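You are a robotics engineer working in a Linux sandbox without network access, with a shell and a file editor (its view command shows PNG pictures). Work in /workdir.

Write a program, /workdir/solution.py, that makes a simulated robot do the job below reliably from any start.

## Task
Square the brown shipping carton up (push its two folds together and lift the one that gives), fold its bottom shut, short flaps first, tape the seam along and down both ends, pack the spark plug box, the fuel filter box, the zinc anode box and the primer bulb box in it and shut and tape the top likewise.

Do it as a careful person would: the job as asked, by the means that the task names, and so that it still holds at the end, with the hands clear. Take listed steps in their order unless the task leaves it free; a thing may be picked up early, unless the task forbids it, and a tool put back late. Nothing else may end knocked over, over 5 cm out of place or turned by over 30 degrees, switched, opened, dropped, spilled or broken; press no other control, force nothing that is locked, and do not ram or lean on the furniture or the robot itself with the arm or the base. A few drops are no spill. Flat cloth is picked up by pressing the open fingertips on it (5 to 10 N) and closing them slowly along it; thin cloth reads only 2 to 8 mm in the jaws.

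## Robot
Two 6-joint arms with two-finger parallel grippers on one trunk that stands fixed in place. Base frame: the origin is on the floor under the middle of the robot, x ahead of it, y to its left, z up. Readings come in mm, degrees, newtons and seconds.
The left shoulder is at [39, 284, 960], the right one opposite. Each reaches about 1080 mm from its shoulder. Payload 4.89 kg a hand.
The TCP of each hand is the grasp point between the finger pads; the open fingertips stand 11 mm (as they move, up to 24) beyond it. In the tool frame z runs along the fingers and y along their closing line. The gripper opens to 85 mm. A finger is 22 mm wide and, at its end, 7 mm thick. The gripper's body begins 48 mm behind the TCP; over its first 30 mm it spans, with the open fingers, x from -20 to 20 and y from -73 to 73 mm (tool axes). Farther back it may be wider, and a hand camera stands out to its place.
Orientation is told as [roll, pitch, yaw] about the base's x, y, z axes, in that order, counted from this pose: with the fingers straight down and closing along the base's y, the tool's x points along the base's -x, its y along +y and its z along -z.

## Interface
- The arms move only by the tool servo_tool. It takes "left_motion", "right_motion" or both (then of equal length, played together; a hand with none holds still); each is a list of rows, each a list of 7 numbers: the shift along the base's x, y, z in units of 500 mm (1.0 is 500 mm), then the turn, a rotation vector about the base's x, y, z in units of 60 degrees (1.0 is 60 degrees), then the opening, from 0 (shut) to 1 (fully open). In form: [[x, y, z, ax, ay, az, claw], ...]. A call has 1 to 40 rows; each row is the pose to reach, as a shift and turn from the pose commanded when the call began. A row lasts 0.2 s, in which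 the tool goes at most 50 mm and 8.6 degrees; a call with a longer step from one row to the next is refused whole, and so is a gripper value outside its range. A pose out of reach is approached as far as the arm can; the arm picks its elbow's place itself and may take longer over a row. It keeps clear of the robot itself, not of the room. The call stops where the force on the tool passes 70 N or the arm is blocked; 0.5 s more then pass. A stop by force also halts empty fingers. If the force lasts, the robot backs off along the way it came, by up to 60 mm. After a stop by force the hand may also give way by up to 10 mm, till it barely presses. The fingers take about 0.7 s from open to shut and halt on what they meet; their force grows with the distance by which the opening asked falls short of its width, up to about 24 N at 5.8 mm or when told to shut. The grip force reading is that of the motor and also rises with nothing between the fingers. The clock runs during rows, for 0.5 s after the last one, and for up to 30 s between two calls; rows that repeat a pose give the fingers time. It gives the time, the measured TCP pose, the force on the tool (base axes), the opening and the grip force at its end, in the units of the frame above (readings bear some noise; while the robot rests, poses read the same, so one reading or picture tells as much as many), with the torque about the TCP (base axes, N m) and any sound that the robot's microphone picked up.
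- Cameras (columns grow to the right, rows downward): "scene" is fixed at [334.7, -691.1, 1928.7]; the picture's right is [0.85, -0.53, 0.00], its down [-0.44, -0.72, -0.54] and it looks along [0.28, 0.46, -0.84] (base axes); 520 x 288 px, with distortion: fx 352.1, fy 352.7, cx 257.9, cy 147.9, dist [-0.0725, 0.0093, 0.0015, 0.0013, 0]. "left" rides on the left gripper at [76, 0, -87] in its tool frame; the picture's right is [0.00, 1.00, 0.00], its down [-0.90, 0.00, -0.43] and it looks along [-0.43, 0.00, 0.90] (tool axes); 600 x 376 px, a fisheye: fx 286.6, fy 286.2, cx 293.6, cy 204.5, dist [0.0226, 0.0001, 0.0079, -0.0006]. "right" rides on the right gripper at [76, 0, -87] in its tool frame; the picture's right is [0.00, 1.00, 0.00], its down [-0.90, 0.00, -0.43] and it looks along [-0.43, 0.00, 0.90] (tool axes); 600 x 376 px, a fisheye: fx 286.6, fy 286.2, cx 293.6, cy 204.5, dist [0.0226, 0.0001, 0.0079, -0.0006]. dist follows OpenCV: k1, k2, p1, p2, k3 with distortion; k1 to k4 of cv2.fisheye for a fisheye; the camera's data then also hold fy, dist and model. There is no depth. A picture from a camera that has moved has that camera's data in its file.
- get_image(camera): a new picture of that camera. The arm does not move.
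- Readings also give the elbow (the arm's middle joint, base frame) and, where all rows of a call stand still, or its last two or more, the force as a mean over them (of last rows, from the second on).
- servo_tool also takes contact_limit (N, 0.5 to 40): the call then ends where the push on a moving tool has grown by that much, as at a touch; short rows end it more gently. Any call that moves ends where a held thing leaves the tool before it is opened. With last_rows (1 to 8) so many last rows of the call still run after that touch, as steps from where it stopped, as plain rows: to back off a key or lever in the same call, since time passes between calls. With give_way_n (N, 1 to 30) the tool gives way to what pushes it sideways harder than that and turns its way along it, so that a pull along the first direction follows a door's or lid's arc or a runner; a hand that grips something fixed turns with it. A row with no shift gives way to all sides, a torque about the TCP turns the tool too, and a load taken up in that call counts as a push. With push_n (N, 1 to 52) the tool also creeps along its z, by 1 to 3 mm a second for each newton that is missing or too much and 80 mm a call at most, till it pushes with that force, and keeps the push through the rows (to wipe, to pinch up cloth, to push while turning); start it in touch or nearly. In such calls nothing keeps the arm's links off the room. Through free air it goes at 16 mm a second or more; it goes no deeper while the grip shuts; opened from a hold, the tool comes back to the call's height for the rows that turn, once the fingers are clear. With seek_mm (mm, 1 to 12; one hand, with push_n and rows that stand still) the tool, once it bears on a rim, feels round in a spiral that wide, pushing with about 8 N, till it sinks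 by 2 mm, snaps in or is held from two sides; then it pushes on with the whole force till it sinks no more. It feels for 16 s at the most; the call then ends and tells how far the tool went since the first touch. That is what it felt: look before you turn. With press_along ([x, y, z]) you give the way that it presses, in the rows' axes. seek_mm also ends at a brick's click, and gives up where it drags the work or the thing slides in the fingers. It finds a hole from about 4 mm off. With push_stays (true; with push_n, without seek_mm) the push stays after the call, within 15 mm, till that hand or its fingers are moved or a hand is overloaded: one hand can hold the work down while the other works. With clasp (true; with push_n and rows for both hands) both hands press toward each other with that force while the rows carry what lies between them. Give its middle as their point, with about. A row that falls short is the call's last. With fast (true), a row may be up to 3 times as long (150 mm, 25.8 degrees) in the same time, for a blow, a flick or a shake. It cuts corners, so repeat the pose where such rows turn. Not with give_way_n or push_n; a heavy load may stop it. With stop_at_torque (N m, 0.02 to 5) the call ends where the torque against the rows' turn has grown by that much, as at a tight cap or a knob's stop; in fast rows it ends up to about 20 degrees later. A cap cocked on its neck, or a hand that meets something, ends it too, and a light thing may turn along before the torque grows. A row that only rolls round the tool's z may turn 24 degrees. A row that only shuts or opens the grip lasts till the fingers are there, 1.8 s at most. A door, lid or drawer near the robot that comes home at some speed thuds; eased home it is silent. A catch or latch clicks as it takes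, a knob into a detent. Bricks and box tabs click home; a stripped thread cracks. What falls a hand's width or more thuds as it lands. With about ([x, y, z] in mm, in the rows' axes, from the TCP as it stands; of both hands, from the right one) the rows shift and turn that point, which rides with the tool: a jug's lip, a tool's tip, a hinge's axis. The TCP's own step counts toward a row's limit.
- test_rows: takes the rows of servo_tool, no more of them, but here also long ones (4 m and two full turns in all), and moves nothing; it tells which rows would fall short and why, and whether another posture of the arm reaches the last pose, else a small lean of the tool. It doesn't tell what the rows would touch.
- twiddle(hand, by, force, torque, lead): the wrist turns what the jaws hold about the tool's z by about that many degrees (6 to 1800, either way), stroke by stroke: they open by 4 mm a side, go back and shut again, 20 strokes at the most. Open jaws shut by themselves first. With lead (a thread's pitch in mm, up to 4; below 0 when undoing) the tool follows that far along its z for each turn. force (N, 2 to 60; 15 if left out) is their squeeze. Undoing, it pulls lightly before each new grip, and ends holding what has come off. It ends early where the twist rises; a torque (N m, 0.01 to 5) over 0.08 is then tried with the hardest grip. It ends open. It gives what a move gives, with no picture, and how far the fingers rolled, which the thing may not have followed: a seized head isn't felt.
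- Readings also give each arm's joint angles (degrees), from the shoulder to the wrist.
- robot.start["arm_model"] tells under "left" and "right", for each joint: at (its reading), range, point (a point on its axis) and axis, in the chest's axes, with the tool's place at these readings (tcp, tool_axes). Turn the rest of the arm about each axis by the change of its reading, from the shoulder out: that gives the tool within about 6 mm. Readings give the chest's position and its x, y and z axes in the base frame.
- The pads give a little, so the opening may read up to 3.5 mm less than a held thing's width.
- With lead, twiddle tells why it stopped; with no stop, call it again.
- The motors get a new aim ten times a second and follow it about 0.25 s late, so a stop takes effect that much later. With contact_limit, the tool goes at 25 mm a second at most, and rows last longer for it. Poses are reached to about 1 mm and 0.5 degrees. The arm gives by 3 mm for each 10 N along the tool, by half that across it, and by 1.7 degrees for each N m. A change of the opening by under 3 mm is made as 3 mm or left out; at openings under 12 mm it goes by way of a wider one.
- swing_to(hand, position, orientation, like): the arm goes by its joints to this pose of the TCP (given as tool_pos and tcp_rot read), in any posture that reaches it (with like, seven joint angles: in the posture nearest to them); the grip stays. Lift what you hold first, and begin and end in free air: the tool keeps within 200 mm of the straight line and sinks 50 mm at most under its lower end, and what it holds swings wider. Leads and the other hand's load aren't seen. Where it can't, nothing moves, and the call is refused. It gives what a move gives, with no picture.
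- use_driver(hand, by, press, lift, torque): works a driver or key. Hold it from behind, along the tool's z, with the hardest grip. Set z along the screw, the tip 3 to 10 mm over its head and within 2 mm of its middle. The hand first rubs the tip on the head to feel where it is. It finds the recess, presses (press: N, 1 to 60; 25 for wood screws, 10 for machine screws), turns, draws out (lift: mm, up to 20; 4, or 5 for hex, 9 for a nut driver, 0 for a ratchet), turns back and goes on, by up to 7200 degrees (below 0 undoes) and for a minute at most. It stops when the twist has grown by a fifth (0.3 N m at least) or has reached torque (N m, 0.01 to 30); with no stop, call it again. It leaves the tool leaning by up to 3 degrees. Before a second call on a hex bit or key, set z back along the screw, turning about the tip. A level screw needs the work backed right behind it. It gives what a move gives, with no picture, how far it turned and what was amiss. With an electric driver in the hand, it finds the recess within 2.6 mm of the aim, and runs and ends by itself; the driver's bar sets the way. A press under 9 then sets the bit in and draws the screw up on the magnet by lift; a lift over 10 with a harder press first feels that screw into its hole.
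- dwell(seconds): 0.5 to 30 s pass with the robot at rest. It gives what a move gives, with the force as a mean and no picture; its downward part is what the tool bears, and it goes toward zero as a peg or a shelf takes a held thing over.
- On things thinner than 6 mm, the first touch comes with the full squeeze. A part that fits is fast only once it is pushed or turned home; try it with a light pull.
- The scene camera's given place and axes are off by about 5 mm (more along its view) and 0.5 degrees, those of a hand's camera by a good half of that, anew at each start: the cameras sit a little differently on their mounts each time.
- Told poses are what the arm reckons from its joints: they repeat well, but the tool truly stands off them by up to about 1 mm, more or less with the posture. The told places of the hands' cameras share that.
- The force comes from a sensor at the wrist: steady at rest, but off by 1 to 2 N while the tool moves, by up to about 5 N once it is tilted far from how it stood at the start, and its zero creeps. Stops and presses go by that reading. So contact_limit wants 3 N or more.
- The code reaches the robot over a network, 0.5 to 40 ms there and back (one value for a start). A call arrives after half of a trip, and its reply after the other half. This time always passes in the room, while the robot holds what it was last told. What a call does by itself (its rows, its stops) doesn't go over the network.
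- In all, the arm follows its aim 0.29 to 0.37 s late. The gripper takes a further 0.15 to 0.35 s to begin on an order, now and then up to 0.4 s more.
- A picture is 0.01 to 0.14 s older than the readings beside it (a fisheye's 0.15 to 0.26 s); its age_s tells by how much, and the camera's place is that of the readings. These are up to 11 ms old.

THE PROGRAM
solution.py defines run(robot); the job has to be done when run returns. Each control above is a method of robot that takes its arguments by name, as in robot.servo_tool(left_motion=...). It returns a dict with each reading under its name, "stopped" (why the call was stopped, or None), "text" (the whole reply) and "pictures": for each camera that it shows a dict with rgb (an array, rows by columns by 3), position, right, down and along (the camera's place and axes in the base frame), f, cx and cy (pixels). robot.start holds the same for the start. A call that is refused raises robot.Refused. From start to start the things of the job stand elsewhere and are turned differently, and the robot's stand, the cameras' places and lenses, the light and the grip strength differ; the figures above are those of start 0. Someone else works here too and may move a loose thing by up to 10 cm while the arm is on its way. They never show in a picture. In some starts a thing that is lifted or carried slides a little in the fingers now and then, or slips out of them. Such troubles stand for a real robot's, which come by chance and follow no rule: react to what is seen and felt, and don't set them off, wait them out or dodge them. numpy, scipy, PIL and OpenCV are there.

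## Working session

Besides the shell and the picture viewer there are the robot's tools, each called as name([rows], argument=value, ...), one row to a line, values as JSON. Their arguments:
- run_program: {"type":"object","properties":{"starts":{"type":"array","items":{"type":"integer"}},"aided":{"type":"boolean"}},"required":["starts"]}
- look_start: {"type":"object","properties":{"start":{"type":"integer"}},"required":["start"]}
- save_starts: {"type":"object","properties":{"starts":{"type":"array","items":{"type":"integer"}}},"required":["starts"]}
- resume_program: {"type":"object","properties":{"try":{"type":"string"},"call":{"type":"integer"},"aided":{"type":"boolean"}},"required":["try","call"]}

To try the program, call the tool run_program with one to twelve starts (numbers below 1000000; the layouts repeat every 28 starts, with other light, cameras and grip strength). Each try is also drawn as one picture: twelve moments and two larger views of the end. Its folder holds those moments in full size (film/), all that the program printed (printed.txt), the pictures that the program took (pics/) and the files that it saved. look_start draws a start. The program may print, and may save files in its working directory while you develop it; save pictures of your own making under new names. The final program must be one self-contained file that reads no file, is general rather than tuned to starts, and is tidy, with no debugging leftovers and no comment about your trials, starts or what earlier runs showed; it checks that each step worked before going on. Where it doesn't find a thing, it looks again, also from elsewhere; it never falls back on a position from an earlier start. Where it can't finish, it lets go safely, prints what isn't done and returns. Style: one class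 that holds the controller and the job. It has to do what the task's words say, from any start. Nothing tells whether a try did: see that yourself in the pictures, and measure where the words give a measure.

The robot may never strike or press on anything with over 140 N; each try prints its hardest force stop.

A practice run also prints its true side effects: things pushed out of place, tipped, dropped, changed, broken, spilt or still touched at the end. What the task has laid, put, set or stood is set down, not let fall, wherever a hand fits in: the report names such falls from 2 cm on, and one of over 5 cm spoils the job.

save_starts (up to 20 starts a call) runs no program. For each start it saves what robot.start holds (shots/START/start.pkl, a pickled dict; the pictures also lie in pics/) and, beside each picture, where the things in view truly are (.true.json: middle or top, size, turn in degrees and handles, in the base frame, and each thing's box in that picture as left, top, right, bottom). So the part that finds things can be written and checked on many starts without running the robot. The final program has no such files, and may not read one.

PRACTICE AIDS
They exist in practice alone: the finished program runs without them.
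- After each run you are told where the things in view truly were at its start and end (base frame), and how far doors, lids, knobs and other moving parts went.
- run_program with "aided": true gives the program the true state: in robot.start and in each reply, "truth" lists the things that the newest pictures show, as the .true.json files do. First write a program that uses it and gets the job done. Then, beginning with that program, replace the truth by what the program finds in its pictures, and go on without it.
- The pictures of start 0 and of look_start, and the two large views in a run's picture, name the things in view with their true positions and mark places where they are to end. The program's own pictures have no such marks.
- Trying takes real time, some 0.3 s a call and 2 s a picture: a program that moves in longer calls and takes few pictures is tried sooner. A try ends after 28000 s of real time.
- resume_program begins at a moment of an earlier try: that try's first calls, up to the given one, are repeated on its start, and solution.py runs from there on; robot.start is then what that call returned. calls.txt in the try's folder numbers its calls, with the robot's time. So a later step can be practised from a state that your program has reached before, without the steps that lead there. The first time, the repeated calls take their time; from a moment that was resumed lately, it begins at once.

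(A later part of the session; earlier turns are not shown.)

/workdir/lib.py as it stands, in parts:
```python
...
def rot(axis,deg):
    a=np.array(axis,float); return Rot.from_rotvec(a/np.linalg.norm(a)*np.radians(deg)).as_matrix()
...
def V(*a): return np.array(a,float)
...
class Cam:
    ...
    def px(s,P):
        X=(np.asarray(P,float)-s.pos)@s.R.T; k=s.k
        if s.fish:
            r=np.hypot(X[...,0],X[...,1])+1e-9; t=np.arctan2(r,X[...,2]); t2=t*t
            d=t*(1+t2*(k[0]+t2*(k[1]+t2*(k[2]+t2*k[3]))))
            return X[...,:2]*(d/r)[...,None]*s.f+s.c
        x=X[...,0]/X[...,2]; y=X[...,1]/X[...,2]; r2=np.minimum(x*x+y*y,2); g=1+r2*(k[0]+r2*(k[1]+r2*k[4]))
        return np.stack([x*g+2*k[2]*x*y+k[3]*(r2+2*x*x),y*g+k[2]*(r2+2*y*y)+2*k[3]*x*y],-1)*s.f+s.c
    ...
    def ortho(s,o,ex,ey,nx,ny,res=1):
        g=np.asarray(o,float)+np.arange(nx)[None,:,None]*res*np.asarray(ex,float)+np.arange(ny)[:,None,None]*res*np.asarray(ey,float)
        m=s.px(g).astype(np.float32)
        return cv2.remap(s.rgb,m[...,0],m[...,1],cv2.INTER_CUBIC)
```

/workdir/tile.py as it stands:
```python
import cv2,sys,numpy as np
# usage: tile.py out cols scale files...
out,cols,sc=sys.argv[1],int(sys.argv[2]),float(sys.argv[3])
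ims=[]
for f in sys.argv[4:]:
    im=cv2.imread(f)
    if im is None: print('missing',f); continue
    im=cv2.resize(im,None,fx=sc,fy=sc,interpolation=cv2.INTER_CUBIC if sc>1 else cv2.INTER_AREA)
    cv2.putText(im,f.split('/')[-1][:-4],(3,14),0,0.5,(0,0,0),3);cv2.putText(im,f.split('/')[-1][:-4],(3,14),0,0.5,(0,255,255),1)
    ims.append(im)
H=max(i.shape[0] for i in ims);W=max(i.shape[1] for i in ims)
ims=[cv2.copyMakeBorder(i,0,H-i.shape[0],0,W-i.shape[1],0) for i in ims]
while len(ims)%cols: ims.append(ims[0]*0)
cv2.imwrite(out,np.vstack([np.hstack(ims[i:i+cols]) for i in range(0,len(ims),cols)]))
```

run_program(starts=[1,4,5,9,10,13,23,24], aided=true)

```text
start 1: the program ran to its end; ended at 14 s after 15 calls; force stops 0; side effects: kit tape gun is still touched; picture: runs/028_start1/film.png
truly, at the start (base frame, mm): brown shipping carton middle [784.0, -94.0, 742.0], turned -67.0 degrees; spark plug box middle [656.0, 81.0, 754.0], turned -169.0 degrees; brown shipping carton inside top [743.0, -111.0, 818.0], turned -67.0 degrees; fuel filter box middle [654.0, 192.0, 760.0], turned 12.0 degrees; zinc anode box middle [763.0, 149.0, 755.0], turned -86.0 degrees; primer bulb box middle [893.0, 122.0, 761.0], turned -168.0 degrees; brown shipping carton back bottom flap middle [760.0, -266.0, 751.0], turned to 0.0 degrees (shut 90.0, open 0.0); brown shipping carton front bottom flap middle [702.0, -128.0, 742.0], turned to 0.0 degrees (shut 90.0, open 0.0); red tape gun middle [835.0, -455.0, 769.0], turned 15.0 degrees; brown shipping carton back wall middle [842.0, -232.0, 751.0], turned to 178.0 degrees (shut 90.0, open 0.0); brown shipping carton left bottom flap middle [692.0, -95.0, 748.0], turned to 0.0 degrees (shut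 90.0, open 0.0); brown shipping carton left wall middle [770.0, -61.0, 748.0], turned to 2.0 degrees (shut 90.0, open 0.0); brown shipping carton back top flap middle [924.0, -197.0, 751.0], turned to 0.0 degrees (shut 90.0, open 0.0)
truly, at the end (base frame, mm): brown shipping carton middle [784.0, -94.0, 742.0], turned -67.0 degrees; spark plug box middle [656.0, 81.0, 754.0], turned -169.0 degrees; brown shipping carton inside top [743.0, -111.0, 818.0], turned -67.0 degrees; fuel filter box middle [654.0, 192.0, 760.0], turned 12.0 degrees; zinc anode box middle [763.0, 149.0, 755.0], turned -86.0 degrees; primer bulb box middle [893.0, 122.0, 761.0], turned -168.0 degrees; red tape gun middle [835.0, -456.0, 829.0], turned 15.0 degrees; brown shipping carton left top flap middle [848.0, -28.0, 748.0], turned to 0.0 degrees (shut 90.0, open 0.0); brown shipping carton right bottom flap middle [778.0, -297.0, 744.0], turned to -0.0 degrees (shut 90.0, open 0.0); brown shipping carton front top flap middle [865.0, -59.0, 742.0], turned to 0.0 degrees (shut 90.0, open 0.0); brown shipping carton back bottom flap middle [760.0, -266.0, 751.0], turned to 0.0 degrees (shut 90.0, open 0.0); brown shipping carton left wall middle [770.0, -61.0, 748.0], turned to 2.0 degrees (shut 90.0, open 0.0); brown shipping carton back wall middle [842.0, -232.0, 751.0], turned to 178.0 degrees (shut 90.0, open 0.0); brown shipping carton left bottom flap middle [692.0, -95.0, 748.0], turned to 0.0 degrees (shut 90.0, open 0.0); brown shipping carton back top flap middle [924.0, -197.0, 751.0], turned to 0.0 degrees (shut 90.0, open 0.0); brown shipping carton front bottom flap middle [702.0, -128.0, 742.0], turned to 0.0 degrees (shut 90.0, open 0.0)
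truly, parts that move: brown shipping carton back bottom flap turns from 90 (shut) to 0 (open) degrees: 0 at the start, 0 to 0 on the way, 0 at the end; brown shipping carton front bottom flap turns from 90 (shut) to 0 (open) degrees: 0 at the start, 0 to 0 on the way, 0 at the end; brown shipping carton back wall turns from 90 (shut) to 0 (open) degrees: 178 at the start, 178 to 178 on the way, 178 at the end; brown shipping carton left bottom flap turns from 90 (shut) to 0 (open) degrees: 0 at the start, 0 to 0 on the way, 0 at the end; brown shipping carton left wall turns from 90 (shut) to 0 (open) degrees: 2 at the start, 2 to 2 on the way, 2 at the end; brown shipping carton back top flap turns from 90 (shut) to 0 (open) degrees: 0 at the start, 0 to 0 on the way, 0 at the end; brown shipping carton left top flap turns from 90 (shut) to 0 (open) degrees: 0 at the start, 0 to 0 on the way, 0 at the end; brown shipping carton front top flap turns from 90 (shut) to 0 (open) degrees: 0 at the start, 0 to 0 on the way, 0 at the end

start 4: the program crashed; ended at 2 s after 4 calls; force stops 0; side effects: none; picture: runs/028_start4/film.png
truly, at the start (base frame, mm): spark plug box middle [681.0, 80.0, 754.0], turned -11.0 degrees; brown shipping carton inside top [856.0, -269.0, 818.0], turned -129.0 degrees; fuel filter box middle [839.0, 106.0, 760.0], turned -75.0 degrees; zinc anode box middle [753.0, -25.0, 755.0], turned 159.0 degrees; primer bulb box middle [925.0, -24.0, 761.0], turned 5.0 degrees; brown shipping carton right bottom flap middle [708.0, -387.0, 744.0], turned to -0.0 degrees (shut 90.0, open 0.0); brown shipping carton back bottom flap middle [727.0, -358.0, 751.0], turned to 0.0 degrees (shut 90.0, open 0.0); brown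 shipping carton back wall middle [796.0, -413.0, 751.0], turned to 178.0 degrees (shut 90.0, open 0.0)
truly, at the end (base frame, mm): spark plug box middle [681.0, 80.0, 754.0], turned -11.0 degrees; brown shipping carton inside top [856.0, -269.0, 818.0], turned -129.0 degrees; fuel filter box middle [839.0, 106.0, 760.0], turned -75.0 degrees; zinc anode box middle [753.0, -25.0, 755.0], turned 159.0 degrees; primer bulb box middle [925.0, -24.0, 761.0], turned 5.0 degrees; brown shipping carton back bottom flap middle [727.0, -358.0, 751.0], turned to 0.0 degrees (shut 90.0, open 0.0); brown shipping carton back wall middle [796.0, -413.0, 751.0], turned to 178.0 degrees (shut 90.0, open 0.0)
truly, parts that move: brown shipping carton right bottom flap turns from 90 (shut) to 0 (open) degrees: -0 at the start, -0 to -0 on the way, -0 at the end; brown shipping carton back bottom flap turns from 90 (shut) to 0 (open) degrees: 0 at the start, 0 to 0 on the way, 0 at the end; brown shipping carton back wall turns from 90 (shut) to 0 (open) degrees: 178 at the start, 178 to 178 on the way, 178 at the end
Traceback (most recent call last):
  File "solution.py", line 256, in run
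    t=b.truth['red tape gun']; gc=V(*t['centre']); G=rot(ez,t['yaw']); u,v,w=G.T; be=np.radians(45); g=gc+G@V(-55,-18,0)
      ~~~~~~~^^^^^^^^^^^^^^^^
KeyError: 'red tape gun'

start 5: the program crashed; ended at 2 s after 4 calls; force stops 0; side effects: none; picture: runs/028_start5/film.png
truly, at the start (base frame, mm): brown shipping carton middle [696.0, -277.0, 742.0], turned -84.0 degrees; spark plug box middle [660.0, -69.0, 754.0], turned -69.0 degrees; brown shipping carton inside top [651.0, -282.0, 818.0], turned -84.0 degrees; fuel filter box middle [757.0, 162.0, 760.0], turned 151.0 degrees; zinc anode box middle [759.0, -4.0, 755.0], turned 25.0 degrees; primer bulb box middle [887.0, 115.0, 761.0], turned 133.0 degrees; brown shipping carton back bottom flap middle [623.0, -436.0, 751.0], turned to 0.0 degrees (shut 90.0, open 0.0); brown shipping carton back wall middle [712.0, -426.0, 751.0], turned to 178.0 degrees (shut 90.0, open 0.0); brown shipping carton front bottom flap middle [607.0, -287.0, 742.0], turned to 0.0 degrees (shut 90.0, open 0.0); brown shipping carton left bottom flap middle [608.0, -251.0, 748.0], turned to 0.0 degrees (shut 90.0, open 0.0); brown shipping carton back top flap middle [800.0, -417.0, 751.0], turned to 0.0 degrees (shut 90.0, open 0.0); brown shipping carton left wall middle [692.0, -242.0, 748.0], turned to 2.0 degrees (shut 90.0, open 0.0); brown shipping carton front top flap middle [784.0, -268.0, 742.0], turned to 0.0 degrees (shut 90.0, open 0.0); brown shipping carton left top flap middle [776.0, -233.0, 748.0], turned to 0.0 degrees (shut 90.0, open 0.0)
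truly, at the end (base frame, mm): brown shipping carton middle [696.0, -277.0, 742.0], turned -84.0 degrees; spark plug box middle [660.0, -69.0, 754.0], turned -69.0 degrees; brown shipping carton inside top [651.0, -282.0, 818.0], turned -84.0 degrees; fuel filter box middle [757.0, 162.0, 760.0], turned 151.0 degrees; zinc anode box middle [759.0, -4.0, 755.0], turned 25.0 degrees; primer bulb box middle [887.0, 115.0, 761.0], turned 133.0 degrees; brown shipping carton back wall middle [712.0, -426.0, 751.0], turned to 178.0 degrees (shut 90.0, open 0.0); brown shipping carton back bottom flap middle [623.0, -436.0, 751.0], turned to 0.0 degrees (shut 90.0, open 0.0); brown shipping carton back top flap middle [800.0, -417.0, 751.0], turned to 0.0 degrees (shut 90.0, open 0.0)
truly, parts that move: brown shipping carton back bottom flap turns from 90 (shut) to 0 (open) degrees: 0 at the start, 0 to 0 on the way, 0 at the end; brown shipping carton back wall turns from 90 (shut) to 0 (open) degrees: 178 at the start, 178 to 178 on the way, 178 at the end; brown shipping carton front bottom flap turns from 90 (shut) to 0 (open) degrees: 0 at the start, 0 to 0 on the way, 0 at the end; brown shipping carton left bottom flap turns from 90 (shut) to 0 (open) degrees: 0 at the start, 0 to 0 on the way, 0 at the end; brown shipping carton back top flap turns from 90 (shut) to 0 (open) degrees: 0 at the start, 0 to 0 on the way, 0 at the end; brown shipping carton left wall turns from 90 (shut) to 0 (open) degrees: 2 at the start, 2 to 2 on the way, 2 at the end; brown shipping carton front top flap turns from 90 (shut) to 0 (open) degrees: 0 at the start, 0 to 0 on the way, 0 at the end; brown shipping carton left top flap turns from 90 (shut) to 0 (open) degrees: 0 at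 the start, 0 to 0 on the way, 0 at the end
Traceback (most recent call last):
  File "solution.py", line 256, in run
    t=b.truth['red tape gun']; gc=V(*t['centre']); G=rot(ez,t['yaw']); u,v,w=G.T; be=np.radians(45); g=gc+G@V(-55,-18,0)
      ~~~~~~~^^^^^^^^^^^^^^^^
KeyError: 'red tape gun'

start 9: the program ran to its end; ended at 15 s after 15 calls; force stops 0; side effects: kit tape gun is still touched; picture: runs/028_start9/film.png
truly, at the start (base frame, mm): brown shipping carton middle [883.0, -220.0, 742.0], turned -79.0 degrees; spark plug box middle [797.0, -5.0, 754.0], turned -101.0 degrees; brown shipping carton inside top [839.0, -229.0, 818.0], turned -79.0 degrees; fuel filter box middle [828.0, 83.0, 760.0], turned -179.0 degrees; zinc anode box middle [914.0, 2.0, 755.0], turned -65.0 degrees; primer bulb box middle [1014.0, 162.0, 761.0], turned 103.0 degrees; brown shipping carton back bottom flap middle [824.0, -384.0, 751.0], turned to 0.0 degrees (shut 90.0, open 0.0); brown shipping carton front bottom flap middle [796.0, -237.0, 742.0], turned to 0.0 degrees (shut 90.0, open 0.0); brown shipping carton back wall middle [911.0, -367.0, 751.0], turned to 178.0 degrees (shut 90.0, open 0.0); brown shipping carton left bottom flap middle [793.0, -202.0, 748.0], turned to 0.0 degrees (shut 90.0, open 0.0); brown shipping carton left wall middle [876.0, -186.0, 748.0], turned to 2.0 degrees (shut 90.0, open 0.0); brown shipping carton back top flap middle [998.0, -351.0, 751.0], turned to 0.0 degrees (shut 90.0, open 0.0); red tape gun middle [1009.0, -564.0, 769.0], turned 12.0 degrees; brown shipping carton front top flap middle [970.0, -203.0, 742.0], turned to 0.0 degrees (shut 90.0, open 0.0)
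truly, at the end (base frame, mm): brown shipping carton middle [883.0, -220.0, 742.0], turned -79.0 degrees; spark plug box middle [797.0, -5.0, 754.0], turned -101.0 degrees; brown shipping carton inside top [839.0, -229.0, 818.0], turned -79.0 degrees; fuel filter box middle [828.0, 83.0, 760.0], turned -179.0 degrees; zinc anode box middle [914.0, 2.0, 755.0], turned -65.0 degrees; primer bulb box middle [1014.0, 162.0, 761.0], turned 103.0 degrees; red tape gun middle [1008.0, -564.0, 829.0], turned 12.0 degrees; brown shipping carton right wall middle [918.0, -402.0, 744.0], turned to 2.0 degrees (shut 90.0, open 0.0); brown shipping carton right top flap middle [1001.0, -386.0, 744.0], turned to -0.0 degrees (shut 90.0, open 0.0); brown shipping carton back wall middle [911.0, -367.0, 751.0], turned to 178.0 degrees (shut 90.0, open 0.0); brown shipping carton back top flap middle [998.0, -351.0, 751.0], turned to 0.0 degrees (shut 90.0, open 0.0); brown shipping carton back bottom flap middle [824.0, -384.0, 751.0], turned to 0.0 degrees (shut 90.0, open 0.0); brown shipping carton left wall middle [876.0, -186.0, 748.0], turned to 2.0 degrees (shut 90.0, open 0.0); brown shipping carton left top flap middle [960.0, -170.0, 748.0], turned to 0.0 degrees (shut 90.0, open 0.0); brown shipping carton left bottom flap middle [793.0, -202.0, 748.0], turned to 0.0 degrees (shut 90.0, open 0.0); brown shipping carton front top flap middle [970.0, -203.0, 742.0], turned to 0.0 degrees (shut 90.0, open 0.0)
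truly, parts that move: brown shipping carton back bottom flap turns from 90 (shut) to 0 (open) degrees: 0 at the start, 0 to 0 on the way, 0 at the end; brown shipping carton front bottom flap turns from 90 (shut) to 0 (open) degrees: 0 at the start, 0 to 0 on the way, 0 at the end; brown shipping carton back wall turns from 90 (shut) to 0 (open) degrees: 178 at the start, 178 to 178 on the way, 178 at the end; brown shipping carton left bottom flap turns from 90 (shut) to 0 (open) degrees: 0 at the start, 0 to 0 on the way, 0 at the end; brown shipping carton left wall turns from 90 (shut) to 0 (open) degrees: 2 at the start, 2 to 2 on the way, 2 at the end; brown shipping carton back top flap turns from 90 (shut) to 0 (open) degrees: 0 at the start, 0 to 0 on the way, 0 at the end; brown shipping carton front top flap turns from 90 (shut) to 0 (open) degrees: 0 at the start, 0 to 0 on the way, 0 at the end; brown shipping carton left top flap turns from 90 (shut) to 0 (open) degrees: 0 at the start, 0 to 0 on the way, 0 at the end

start 10: the program crashed; ended at 3 s after 4 calls; force stops 0; side effects: none; picture: runs/028_start10/film.png
truly, at the start (base frame, mm): spark plug box middle [669.0, 348.0, 754.0], turned 60.0 degrees; brown shipping carton inside top [811.0, -50.0, 818.0], turned -120.0 degrees; fuel filter box middle [749.0, 105.0, 760.0], turned -161.0 degrees; zinc anode box middle [732.0, 202.0, 755.0], turned 119.0 degrees; primer bulb box middle [904.0, 153.0, 761.0], turned -60.0 degrees; brown shipping carton back bottom flap middle [697.0, -157.0, 751.0], turned to 0.0 degrees (shut 90.0, open 0.0); brown shipping carton right bottom flap middle [682.0, -189.0, 744.0], turned to -0.0 degrees (shut 90.0, open 0.0); brown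 shipping carton back wall middle [773.0, -202.0, 751.0], turned to 178.0 degrees (shut 90.0, open 0.0); brown shipping carton front bottom flap middle [772.0, -28.0, 742.0], turned to 0.0 degrees (shut 90.0, open 0.0); brown shipping carton left bottom flap middle [793.0, 1.0, 748.0], turned to 0.0 degrees (shut 90.0, open 0.0); brown shipping carton back top flap middle [850.0, -247.0, 751.0], turned to 0.0 degrees (shut 90.0, open 0.0); brown shipping carton left wall middle [867.0, -42.0, 748.0], turned to 2.0 degrees (shut 90.0, open 0.0)
truly, at the end (base frame, mm): spark plug box middle [669.0, 348.0, 754.0], turned 60.0 degrees; brown shipping carton inside top [811.0, -50.0, 818.0], turned -120.0 degrees; fuel filter box middle [749.0, 105.0, 760.0], turned -161.0 degrees; zinc anode box middle [732.0, 202.0, 755.0], turned 119.0 degrees; primer bulb box middle [904.0, 153.0, 761.0], turned -60.0 degrees
truly, parts that move: brown shipping carton back bottom flap turns from 90 (shut) to 0 (open) degrees: 0 at the start, 0 to 0 on the way, 0 at the end; brown shipping carton right bottom flap turns from 90 (shut) to 0 (open) degrees: -0 at the start, -0 to -0 on the way, -0 at the end; brown shipping carton back wall turns from 90 (shut) to 0 (open) degrees: 178 at the start, 178 to 178 on the way, 178 at the end; brown shipping carton front bottom flap turns from 90 (shut) to 0 (open) degrees: 0 at the start, 0 to 0 on the way, 0 at the end; brown shipping carton left bottom flap turns from 90 (shut) to 0 (open) degrees: 0 at the start, 0 to 0 on the way, 0 at the end; brown shipping carton back top flap turns from 90 (shut) to 0 (open) degrees: 0 at the start, 0 to 0 on the way, 0 at the end; brown shipping carton left wall turns from 90 (shut) to 0 (open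) degrees: 2 at the start, 2 to 2 on the way, 2 at the end
Traceback (most recent call last):
  File "solution.py", line 256, in run
    t=b.truth['red tape gun']; gc=V(*t['centre']); G=rot(ez,t['yaw']); u,v,w=G.T; be=np.radians(45); g=gc+G@V(-55,-18,0)
      ~~~~~~~^^^^^^^^^^^^^^^^
KeyError: 'red tape gun'

start 13: the program ran to its end; ended at 14 s after 15 calls; force stops 0; side effects: kit tape gun is still touched; picture: runs/028_start13/film.png
truly, at the start (base frame, mm): brown shipping carton middle [734.0, -247.0, 742.0], turned -65.0 degrees; spark plug box middle [702.0, -21.0, 754.0], turned -59.0 degrees; brown shipping carton inside top [694.0, -265.0, 818.0], turned -65.0 degrees; fuel filter box middle [831.0, 96.0, 760.0], turned -54.0 degrees; zinc anode box middle [950.0, 32.0, 755.0], turned 73.0 degrees; primer bulb box middle [654.0, 147.0, 761.0], turned 57.0 degrees; brown shipping carton back bottom flap middle [717.0, -420.0, 751.0], turned to 0.0 degrees (shut 90.0, open 0.0); brown shipping carton front bottom flap middle [654.0, -284.0, 742.0], turned to 0.0 degrees (shut 90.0, open 0.0); brown shipping carton back wall middle [797.0, -382.0, 751.0], turned to 178.0 degrees (shut 90.0, open 0.0); brown shipping carton left bottom flap middle [642.0, -251.0, 748.0], turned to 0.0 degrees (shut 90.0, open 0.0); brown shipping carton left wall middle [720.0, -215.0, 748.0], turned to 2.0 degrees (shut 90.0, open 0.0); brown shipping carton back top flap middle [878.0, -345.0, 751.0], turned to 0.0 degrees (shut 90.0, open 0.0); red tape gun middle [842.0, -683.0, 769.0], turned -13.0 degrees; brown shipping carton front top flap middle [815.0, -209.0, 742.0], turned to 0.0 degrees (shut 90.0, open 0.0); brown shipping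 carton left top flap middle [797.0, -179.0, 748.0], turned to 0.0 degrees (shut 90.0, open 0.0)
truly, at the end (base frame, mm): brown shipping carton middle [734.0, -247.0, 742.0], turned -65.0 degrees; spark plug box middle [702.0, -21.0, 754.0], turned -59.0 degrees; brown shipping carton inside top [694.0, -265.0, 818.0], turned -65.0 degrees; fuel filter box middle [831.0, 96.0, 760.0], turned -54.0 degrees; zinc anode box middle [950.0, 32.0, 755.0], turned 73.0 degrees; primer bulb box middle [654.0, 147.0, 761.0], turned 57.0 degrees; red tape gun middle [841.0, -683.0, 828.0], turned -13.0 degrees; brown shipping carton right bottom flap middle [735.0, -450.0, 744.0], turned to -0.0 degrees (shut 90.0, open 0.0); brown shipping carton back bottom flap middle [717.0, -420.0, 751.0], turned to 0.0 degrees (shut 90.0, open 0.0); brown shipping carton right wall middle [812.0, -415.0, 744.0], turned to 2.0 degrees (shut 90.0, open 0.0); brown shipping carton back wall middle [797.0, -382.0, 751.0], turned to 178.0 degrees (shut 90.0, open 0.0); brown shipping carton right top flap middle [889.0, -379.0, 744.0], turned to -0.0 degrees (shut 90.0, open 0.0); brown shipping carton back top flap middle [878.0, -345.0, 751.0], turned to 0.0 degrees (shut 90.0, open 0.0); brown shipping carton left top flap middle [797.0, -179.0, 748.0], turned to 0.0 degrees (shut 90.0, open 0.0); brown shipping carton left wall middle [720.0, -215.0, 748.0], turned to 2.0 degrees (shut 90.0, open 0.0); brown shipping carton front top flap middle [815.0, -209.0, 742.0], turned to 0.0 degrees (shut 90.0, open 0.0)
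truly, parts that move: brown shipping carton back bottom flap turns from 90 (shut) to 0 (open) degrees: 0 at the start, 0 to 0 on the way, 0 at the end; brown shipping carton front bottom flap turns from 90 (shut) to 0 (open) degrees: 0 at the start, 0 to 0 on the way, 0 at the end; brown shipping carton back wall turns from 90 (shut) to 0 (open) degrees: 178 at the start, 178 to 178 on the way, 178 at the end; brown shipping carton left bottom flap turns from 90 (shut) to 0 (open) degrees: 0 at the start, 0 to 0 on the way, 0 at the end; brown shipping carton left wall turns from 90 (shut) to 0 (open) degrees: 2 at the start, 2 to 2 on the way, 2 at the end; brown shipping carton back top flap turns from 90 (shut) to 0 (open) degrees: 0 at the start, 0 to 0 on the way, 0 at the end; brown shipping carton front top flap turns from 90 (shut) to 0 (open) degrees: 0 at the start, 0 to 0 on the way, 0 at the end; brown shipping carton left top flap turns from 90 (shut) to 0 (open) degrees: 0 at the start, 0 to 0 on the way, 0 at the end

start 23: the program ran to its end; ended at 14 s after 15 calls; force stops 0; side effects: kit tape gun is still touched; picture: runs/028_start23/film.png
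truly, at the start (base frame, mm): brown shipping carton middle [746.0, -164.0, 742.0], turned -9.0 degrees; spark plug box middle [674.0, 195.0, 754.0], turned -94.0 degrees; brown shipping carton inside top [739.0, -208.0, 818.0], turned -9.0 degrees; fuel filter box middle [755.0, 340.0, 760.0], turned 177.0 degrees; zinc anode box middle [748.0, 106.0, 755.0], turned -94.0 degrees; primer bulb box middle [891.0, 60.0, 761.0], turned 13.0 degrees; brown shipping carton left bottom flap middle [698.0, -242.0, 748.0], turned to 0.0 degrees (shut 90.0, open 0.0); brown shipping carton left wall middle [712.0, -158.0, 748.0], turned to 2.0 degrees (shut 90.0, open 0.0); brown shipping carton front bottom flap middle [732.0, -251.0, 742.0], turned to 0.0 degrees (shut 90.0, open 0.0); brown shipping carton left top flap middle [726.0, -74.0, 748.0], turned to 0.0 degrees (shut 90.0, open 0.0); brown shipping carton front top flap middle [761.0, -76.0, 742.0], turned to 0.0 degrees (shut 90.0, open 0.0); red tape gun middle [801.0, -428.0, 769.0], turned 36.0 degrees; brown shipping carton back bottom flap middle [880.0, -275.0, 751.0], turned to 0.0 degrees (shut 90.0, open 0.0); brown shipping carton back wall middle [894.0, -188.0, 751.0], turned to 178.0 degrees (shut 90.0, open 0.0); brown shipping carton back top flap middle [909.0, -100.0, 751.0], turned to 0.0 degrees (shut 90.0, open 0.0)
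truly, at the end (base frame, mm): brown shipping carton middle [746.0, -164.0, 742.0], turned -9.0 degrees; spark plug box middle [674.0, 195.0, 754.0], turned -94.0 degrees; brown shipping carton inside top [739.0, -208.0, 818.0], turned -9.0 degrees; fuel filter box middle [755.0, 340.0, 760.0], turned 177.0 degrees; zinc anode box middle [748.0, 106.0, 755.0], turned -94.0 degrees; primer bulb box middle [891.0, 60.0, 761.0], turned 13.0 degrees; red tape gun middle [802.0, -428.0, 828.0], turned 36.0 degrees; brown shipping carton left top flap middle [726.0, -74.0, 748.0], turned to 0.0 degrees (shut 90.0, open 0.0); brown shipping carton front top flap middle [761.0, -76.0, 742.0], turned to 0.0 degrees (shut 90.0, open 0.0); brown shipping carton back bottom flap middle [880.0, -275.0, 751.0], turned to 0.0 degrees (shut 90.0, open 0.0); brown shipping carton front bottom flap middle [732.0, -251.0, 742.0], turned to 0.0 degrees (shut 90.0, open 0.0); brown shipping carton left bottom flap middle [698.0, -242.0, 748.0], turned to 0.0 degrees (shut 90.0, open 0.0); brown shipping carton back top flap middle [909.0, -100.0, 751.0], turned to 0.0 degrees (shut 90.0, open 0.0); brown shipping carton left wall middle [712.0, -158.0, 748.0], turned to 2.0 degrees (shut 90.0, open 0.0); brown shipping carton right top flap middle [943.0, -110.0, 744.0], turned to -0.0 degrees (shut 90.0, open 0.0); brown shipping carton back wall middle [894.0, -188.0, 751.0], turned to 178.0 degrees (shut 90.0, open 0.0)
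truly, parts that move: brown shipping carton left bottom flap turns from 90 (shut) to 0 (open) degrees: 0 at the start, 0 to 0 on the way, 0 at the end; brown shipping carton left wall turns from 90 (shut) to 0 (open) degrees: 2 at the start, 2 to 2 on the way, 2 at the end; brown shipping carton front bottom flap turns from 90 (shut) to 0 (open) degrees: 0 at the start, 0 to 0 on the way, 0 at the end; brown shipping carton left top flap turns from 90 (shut) to 0 (open) degrees: 0 at the start, 0 to 0 on the way, 0 at the end; brown shipping carton front top flap turns from 90 (shut) to 0 (open) degrees: 0 at the start, 0 to 0 on the way, 0 at the end; brown shipping carton back bottom flap turns from 90 (shut) to 0 (open) degrees: 0 at the start, 0 to 0 on the way, 0 at the end; brown shipping carton back wall turns from 90 (shut) to 0 (open) degrees: 178 at the start, 178 to 178 on the way, 178 at the end; brown shipping carton back top flap turns from 90 (shut) to 0 (open) degrees: 0 at the start, 0 to 0 on the way, 0 at the end

start 24: the program crashed; ended at 2 s after 4 calls; force stops 0; side effects: none; picture: runs/028_start24/film.png
truly, at the start (base frame, mm): spark plug box middle [786.0, 12.0, 754.0], turned 100.0 degrees; brown shipping carton inside top [884.0, -204.0, 818.0], turned -134.0 degrees; fuel filter box middle [775.0, 220.0, 760.0], turned 107.0 degrees; zinc anode box middle [884.0, 6.0, 755.0], turned 157.0 degrees; primer bulb box middle [822.0, 114.0, 761.0], turned 26.0 degrees; brown shipping carton right bottom flap middle [726.0, -309.0, 744.0], turned to -0.0 degrees (shut 90.0, open 0.0); brown shipping carton back bottom flap middle [747.0, -281.0, 751.0], turned to 0.0 degrees (shut 90.0, open 0.0); brown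 shipping carton back wall middle [811.0, -343.0, 751.0], turned to 178.0 degrees (shut 90.0, open 0.0); brown shipping carton front bottom flap middle [852.0, -174.0, 742.0], turned to 0.0 degrees (shut 90.0, open 0.0)
truly, at the end (base frame, mm): spark plug box middle [786.0, 12.0, 754.0], turned 100.0 degrees; brown shipping carton inside top [884.0, -204.0, 818.0], turned -134.0 degrees; fuel filter box middle [775.0, 220.0, 760.0], turned 107.0 degrees; zinc anode box middle [884.0, 6.0, 755.0], turned 157.0 degrees; primer bulb box middle [822.0, 114.0, 761.0], turned 26.0 degrees
truly, parts that move: brown shipping carton right bottom flap turns from 90 (shut) to 0 (open) degrees: -0 at the start, -0 to -0 on the way, -0 at the end; brown shipping carton back bottom flap turns from 90 (shut) to 0 (open) degrees: 0 at the start, 0 to 0 on the way, 0 at the end; brown shipping carton back wall turns from 90 (shut) to 0 (open) degrees: 178 at the start, 178 to 178 on the way, 178 at the end; brown shipping carton front bottom flap turns from 90 (shut) to 0 (open) degrees: 0 at the start, 0 to 0 on the way, 0 at the end
Traceback (most recent call last):
  File "solution.py", line 256, in run
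    t=b.truth['red tape gun']; gc=V(*t['centre']); G=rot(ez,t['yaw']); u,v,w=G.T; be=np.radians(45); g=gc+G@V(-55,-18,0)
      ~~~~~~~^^^^^^^^^^^^^^^^
KeyError: 'red tape gun'
```

```bash
cd /workdir; ls runs/028_start4/pics runs/028_start9/pics | tr '\n' ' '; python3 tile.py v/t.png 3 0.85 $(for s in 4 5 10; do ls runs/028_start$s/pics/*right.png | tail -1; done) $(for s in 4 5 10; do ls runs/028_start$s/pics/*left.png | tail -1; done) $(ls runs/028_start9/pics/*.png | grep -v 000_ | grep -v scene | tail -6)
```

```text
runs/028_start4/pics: 000_left.json 000_left.png 000_right.json 000_right.png 000_scene.json 000_scene.png 002_left.json 002_left.png 003_right.json 003_right.png 004_scene.json 004_scene.png  runs/028_start9/pics: 000_left.json 000_left.png 000_right.json 000_right.png 000_scene.json 000_scene.png 002_left.json 002_left.png 003_right.json 003_right.png 004_scene.json 004_scene.png 006_left.json 006_left.png 009_left.json 009_left.png 010_right.json 010_right.png 012_right.json 012_right.png 014_right.json 014_right.png 017_right.json 017_right.png 
```

View /workdir/v/t.png

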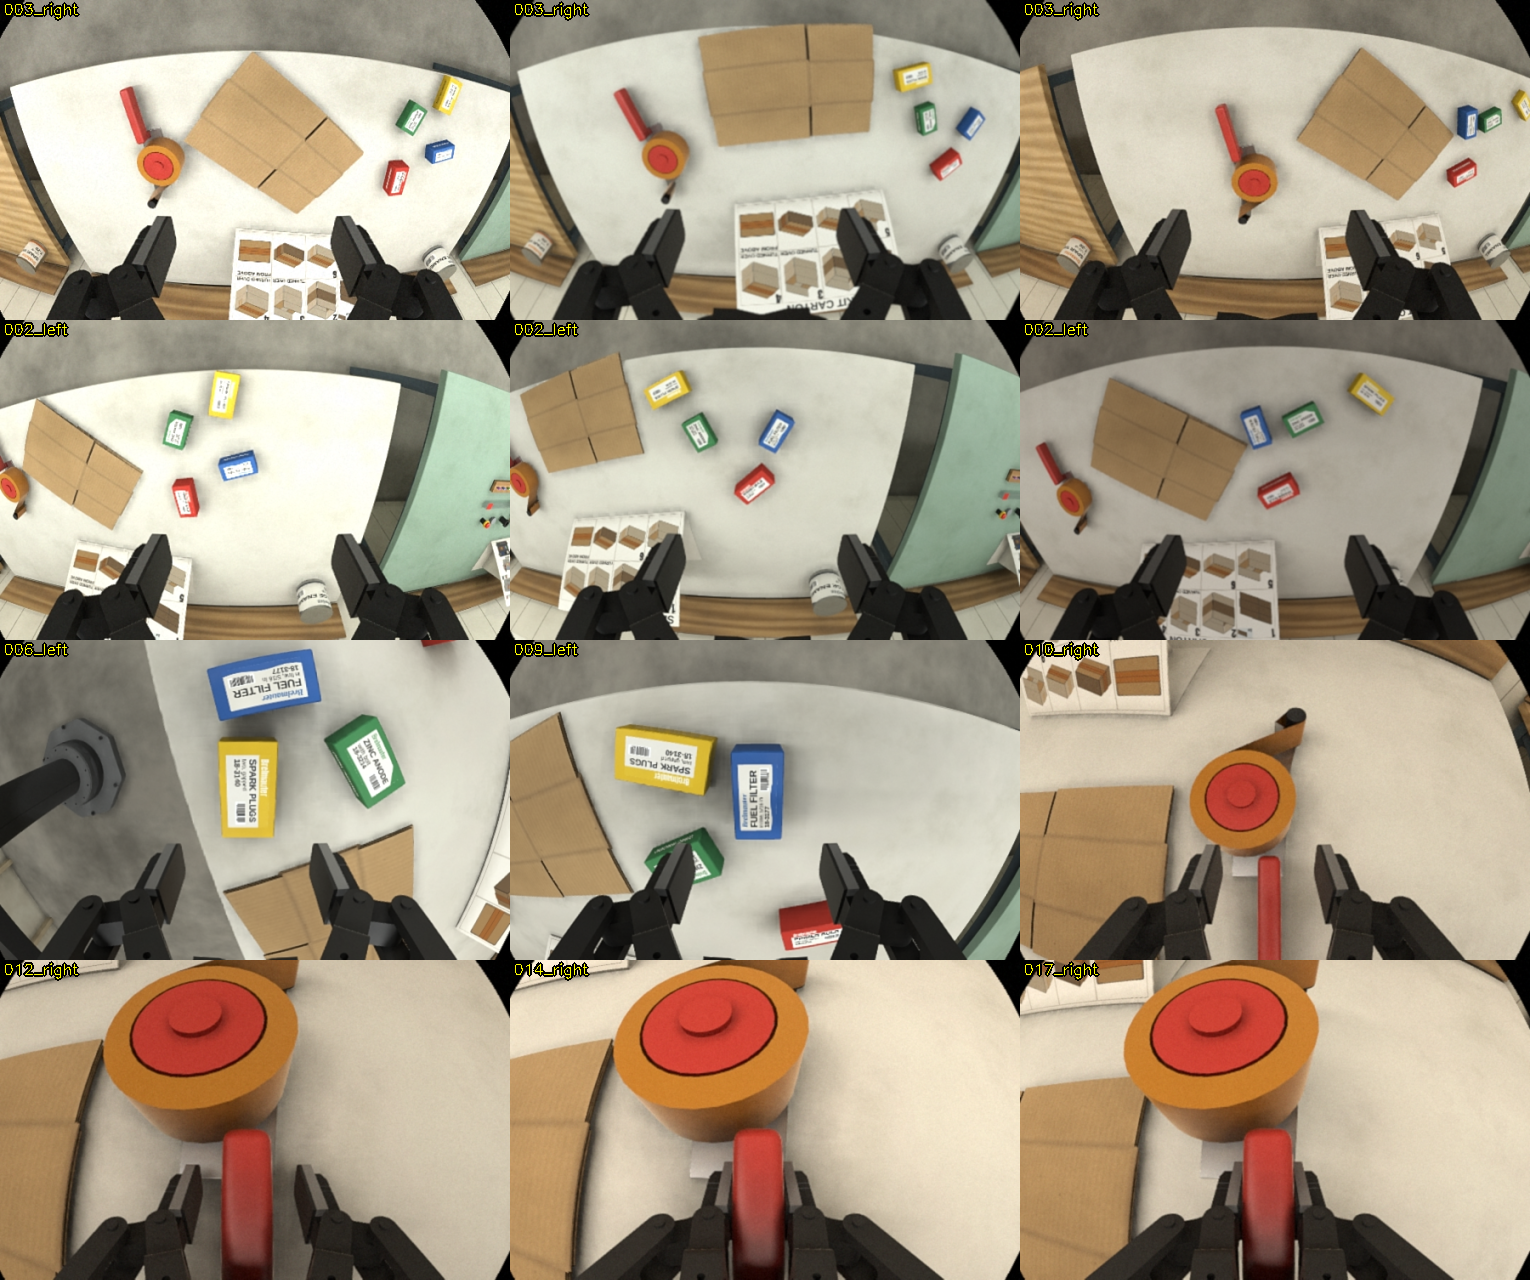

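```bash
cd /workdir && cat > dv.py <<'E'
import json,glob,cv2,pickle,numpy as np
def load(f):
    p=json.load(open(f[:-4]+'.json')); p['rgb']=cv2.imread(f)[:,:,::-1].copy(); return p
def truth(k):
    T={}
    for f in glob.glob(f'/workdir/shots/{k%28}/pics/*.true.json'):
        t=json.load(open(f))
        for x in (t['things'] if isinstance(t,dict) else t): T[x['name']]=x
    return T
E
cat > t6.py <<'E'
exec(open('lib.py').read()); from dv import *
np.set_printoptions(precision=2)
print(json.load(open('runs/028_start9/pics/002_left.json')).keys())
for k in (1,4,5,9,10,13,23,24):
  T=truth(k)
  for n in ('002_left','003_right'):
    c=Cam(load(f'runs/028_start{k}/pics/{n}.png'))
    im=c.ortho(V(740,-650,740),V(0,1,0),V(1,0,0),210,50,5).reshape(-1,3).astype(float)
    m=im.min(1); w=np.median(im[m>=np.percentile(m,60)],0)
    L=np.log(cv2.GaussianBlur(c.rgb,(0,0),.7)/w+.04); P=L[...,0]-L[...,1]; Q=(L[...,0]+L[...,1])/2-L[...,2]
    S=np.hypot(P,Q); H=np.degrees(np.arctan2(Q,P))%360
    def at(p,r=0):
        u,v=np.round(c.px(p)).astype(int); return '%3.0f/%.2f'%(H[v,u],S[v,u]) if 0<=u<600 and 0<=v<376 else '   -    '
    o=[at(V(*T['brown shipping carton back wall']['centre']))] if 'brown shipping carton back wall' in T else ['   -    ']
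    for b in ('spark plug','fuel filter','zinc anode','primer bulb'):
        t=T[b+' box']; u,v=np.round(c.px(V(*t['centre']))).astype(int); sl=np.s_[max(v-12,0):v+12,max(u-12,0):u+12]
        s=S[sl]; k_=s>np.percentile(s,70) if s.size else None
        o.append('%3.0f/%.2f'%(np.median(H[sl][k_]),np.median(s[k_])) if s.size else '   -    ')
    if 'red tape gun' in T:
        t=T['red tape gun']; G=rot(V(0,0,1),t['yaw']); o+=[at(V(*t['centre'])+G@V(*x)) for x in((39,54,27),(39,32,27),(-90,-18,17))]
    print('%2d'%k,n[4],w.astype(int),*o)
E
python3 t6.py
```

```text
dict_keys(['position', 'right', 'down', 'along', 'f', 'cx', 'cy', 'fy', 'dist', 'model', 'age_s'])
 1 l [233 222 202]  64/0.39  82/0.55 242/0.66 172/0.40  30/0.82  67/0.97  30/1.12  28/0.80
 1 r [225 215 195]  64/0.39  82/1.35 239/0.79 168/0.53  33/1.25  69/1.10  31/1.16  31/1.03
 4 l [255 254 239]  65/0.40  90/0.43 238/0.83 171/0.36  32/1.11
 4 r [254 253 239]  65/0.41  82/1.20 238/0.85 169/0.57  32/1.12
 5 l [222 222 205]  63/0.40  81/0.41 242/0.64 172/0.42  31/1.16
 5 r [217 217 202]  64/0.40  81/0.78 237/0.91 171/0.44  32/1.24
 9 l [233 233 219]  65/0.40  83/0.86 241/0.66 172/0.50  32/1.22  55/0.98  31/1.13  30/0.84
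 9 r [211 200 178]  63/0.43  82/0.84 239/0.81 167/0.50  33/1.26  67/0.96  31/1.19  30/1.11
10 l [173 167 154]  64/0.42  81/0.53 241/0.72 173/0.35  31/1.01
10 r [216 210 191]  63/0.42  82/1.16 238/0.85 170/0.56  32/1.16
13 l [255 255 233]  60/0.50  85/0.65 244/0.65 160/0.48  31/0.56  60/1.05  32/1.17    -    
13 r [222 211 187]  64/0.41  81/1.04 239/0.87 170/0.55  32/1.15  65/0.97  31/1.17  29/0.77
23 l [233 225 206]  64/0.39  82/0.64 240/0.80 170/0.41  31/1.08  66/0.99  31/1.10  29/0.83
23 r [215 211 194]  62/0.40  82/0.99 238/0.88 170/0.54  33/1.12  70/1.09  29/1.15  29/1.02
24 l [193 188 172]  65/0.41  83/1.09 240/0.81 172/0.53  30/1.08
24 r [242 240 227]  63/0.39  83/1.00 239/0.85 170/0.56  32/1.15
```

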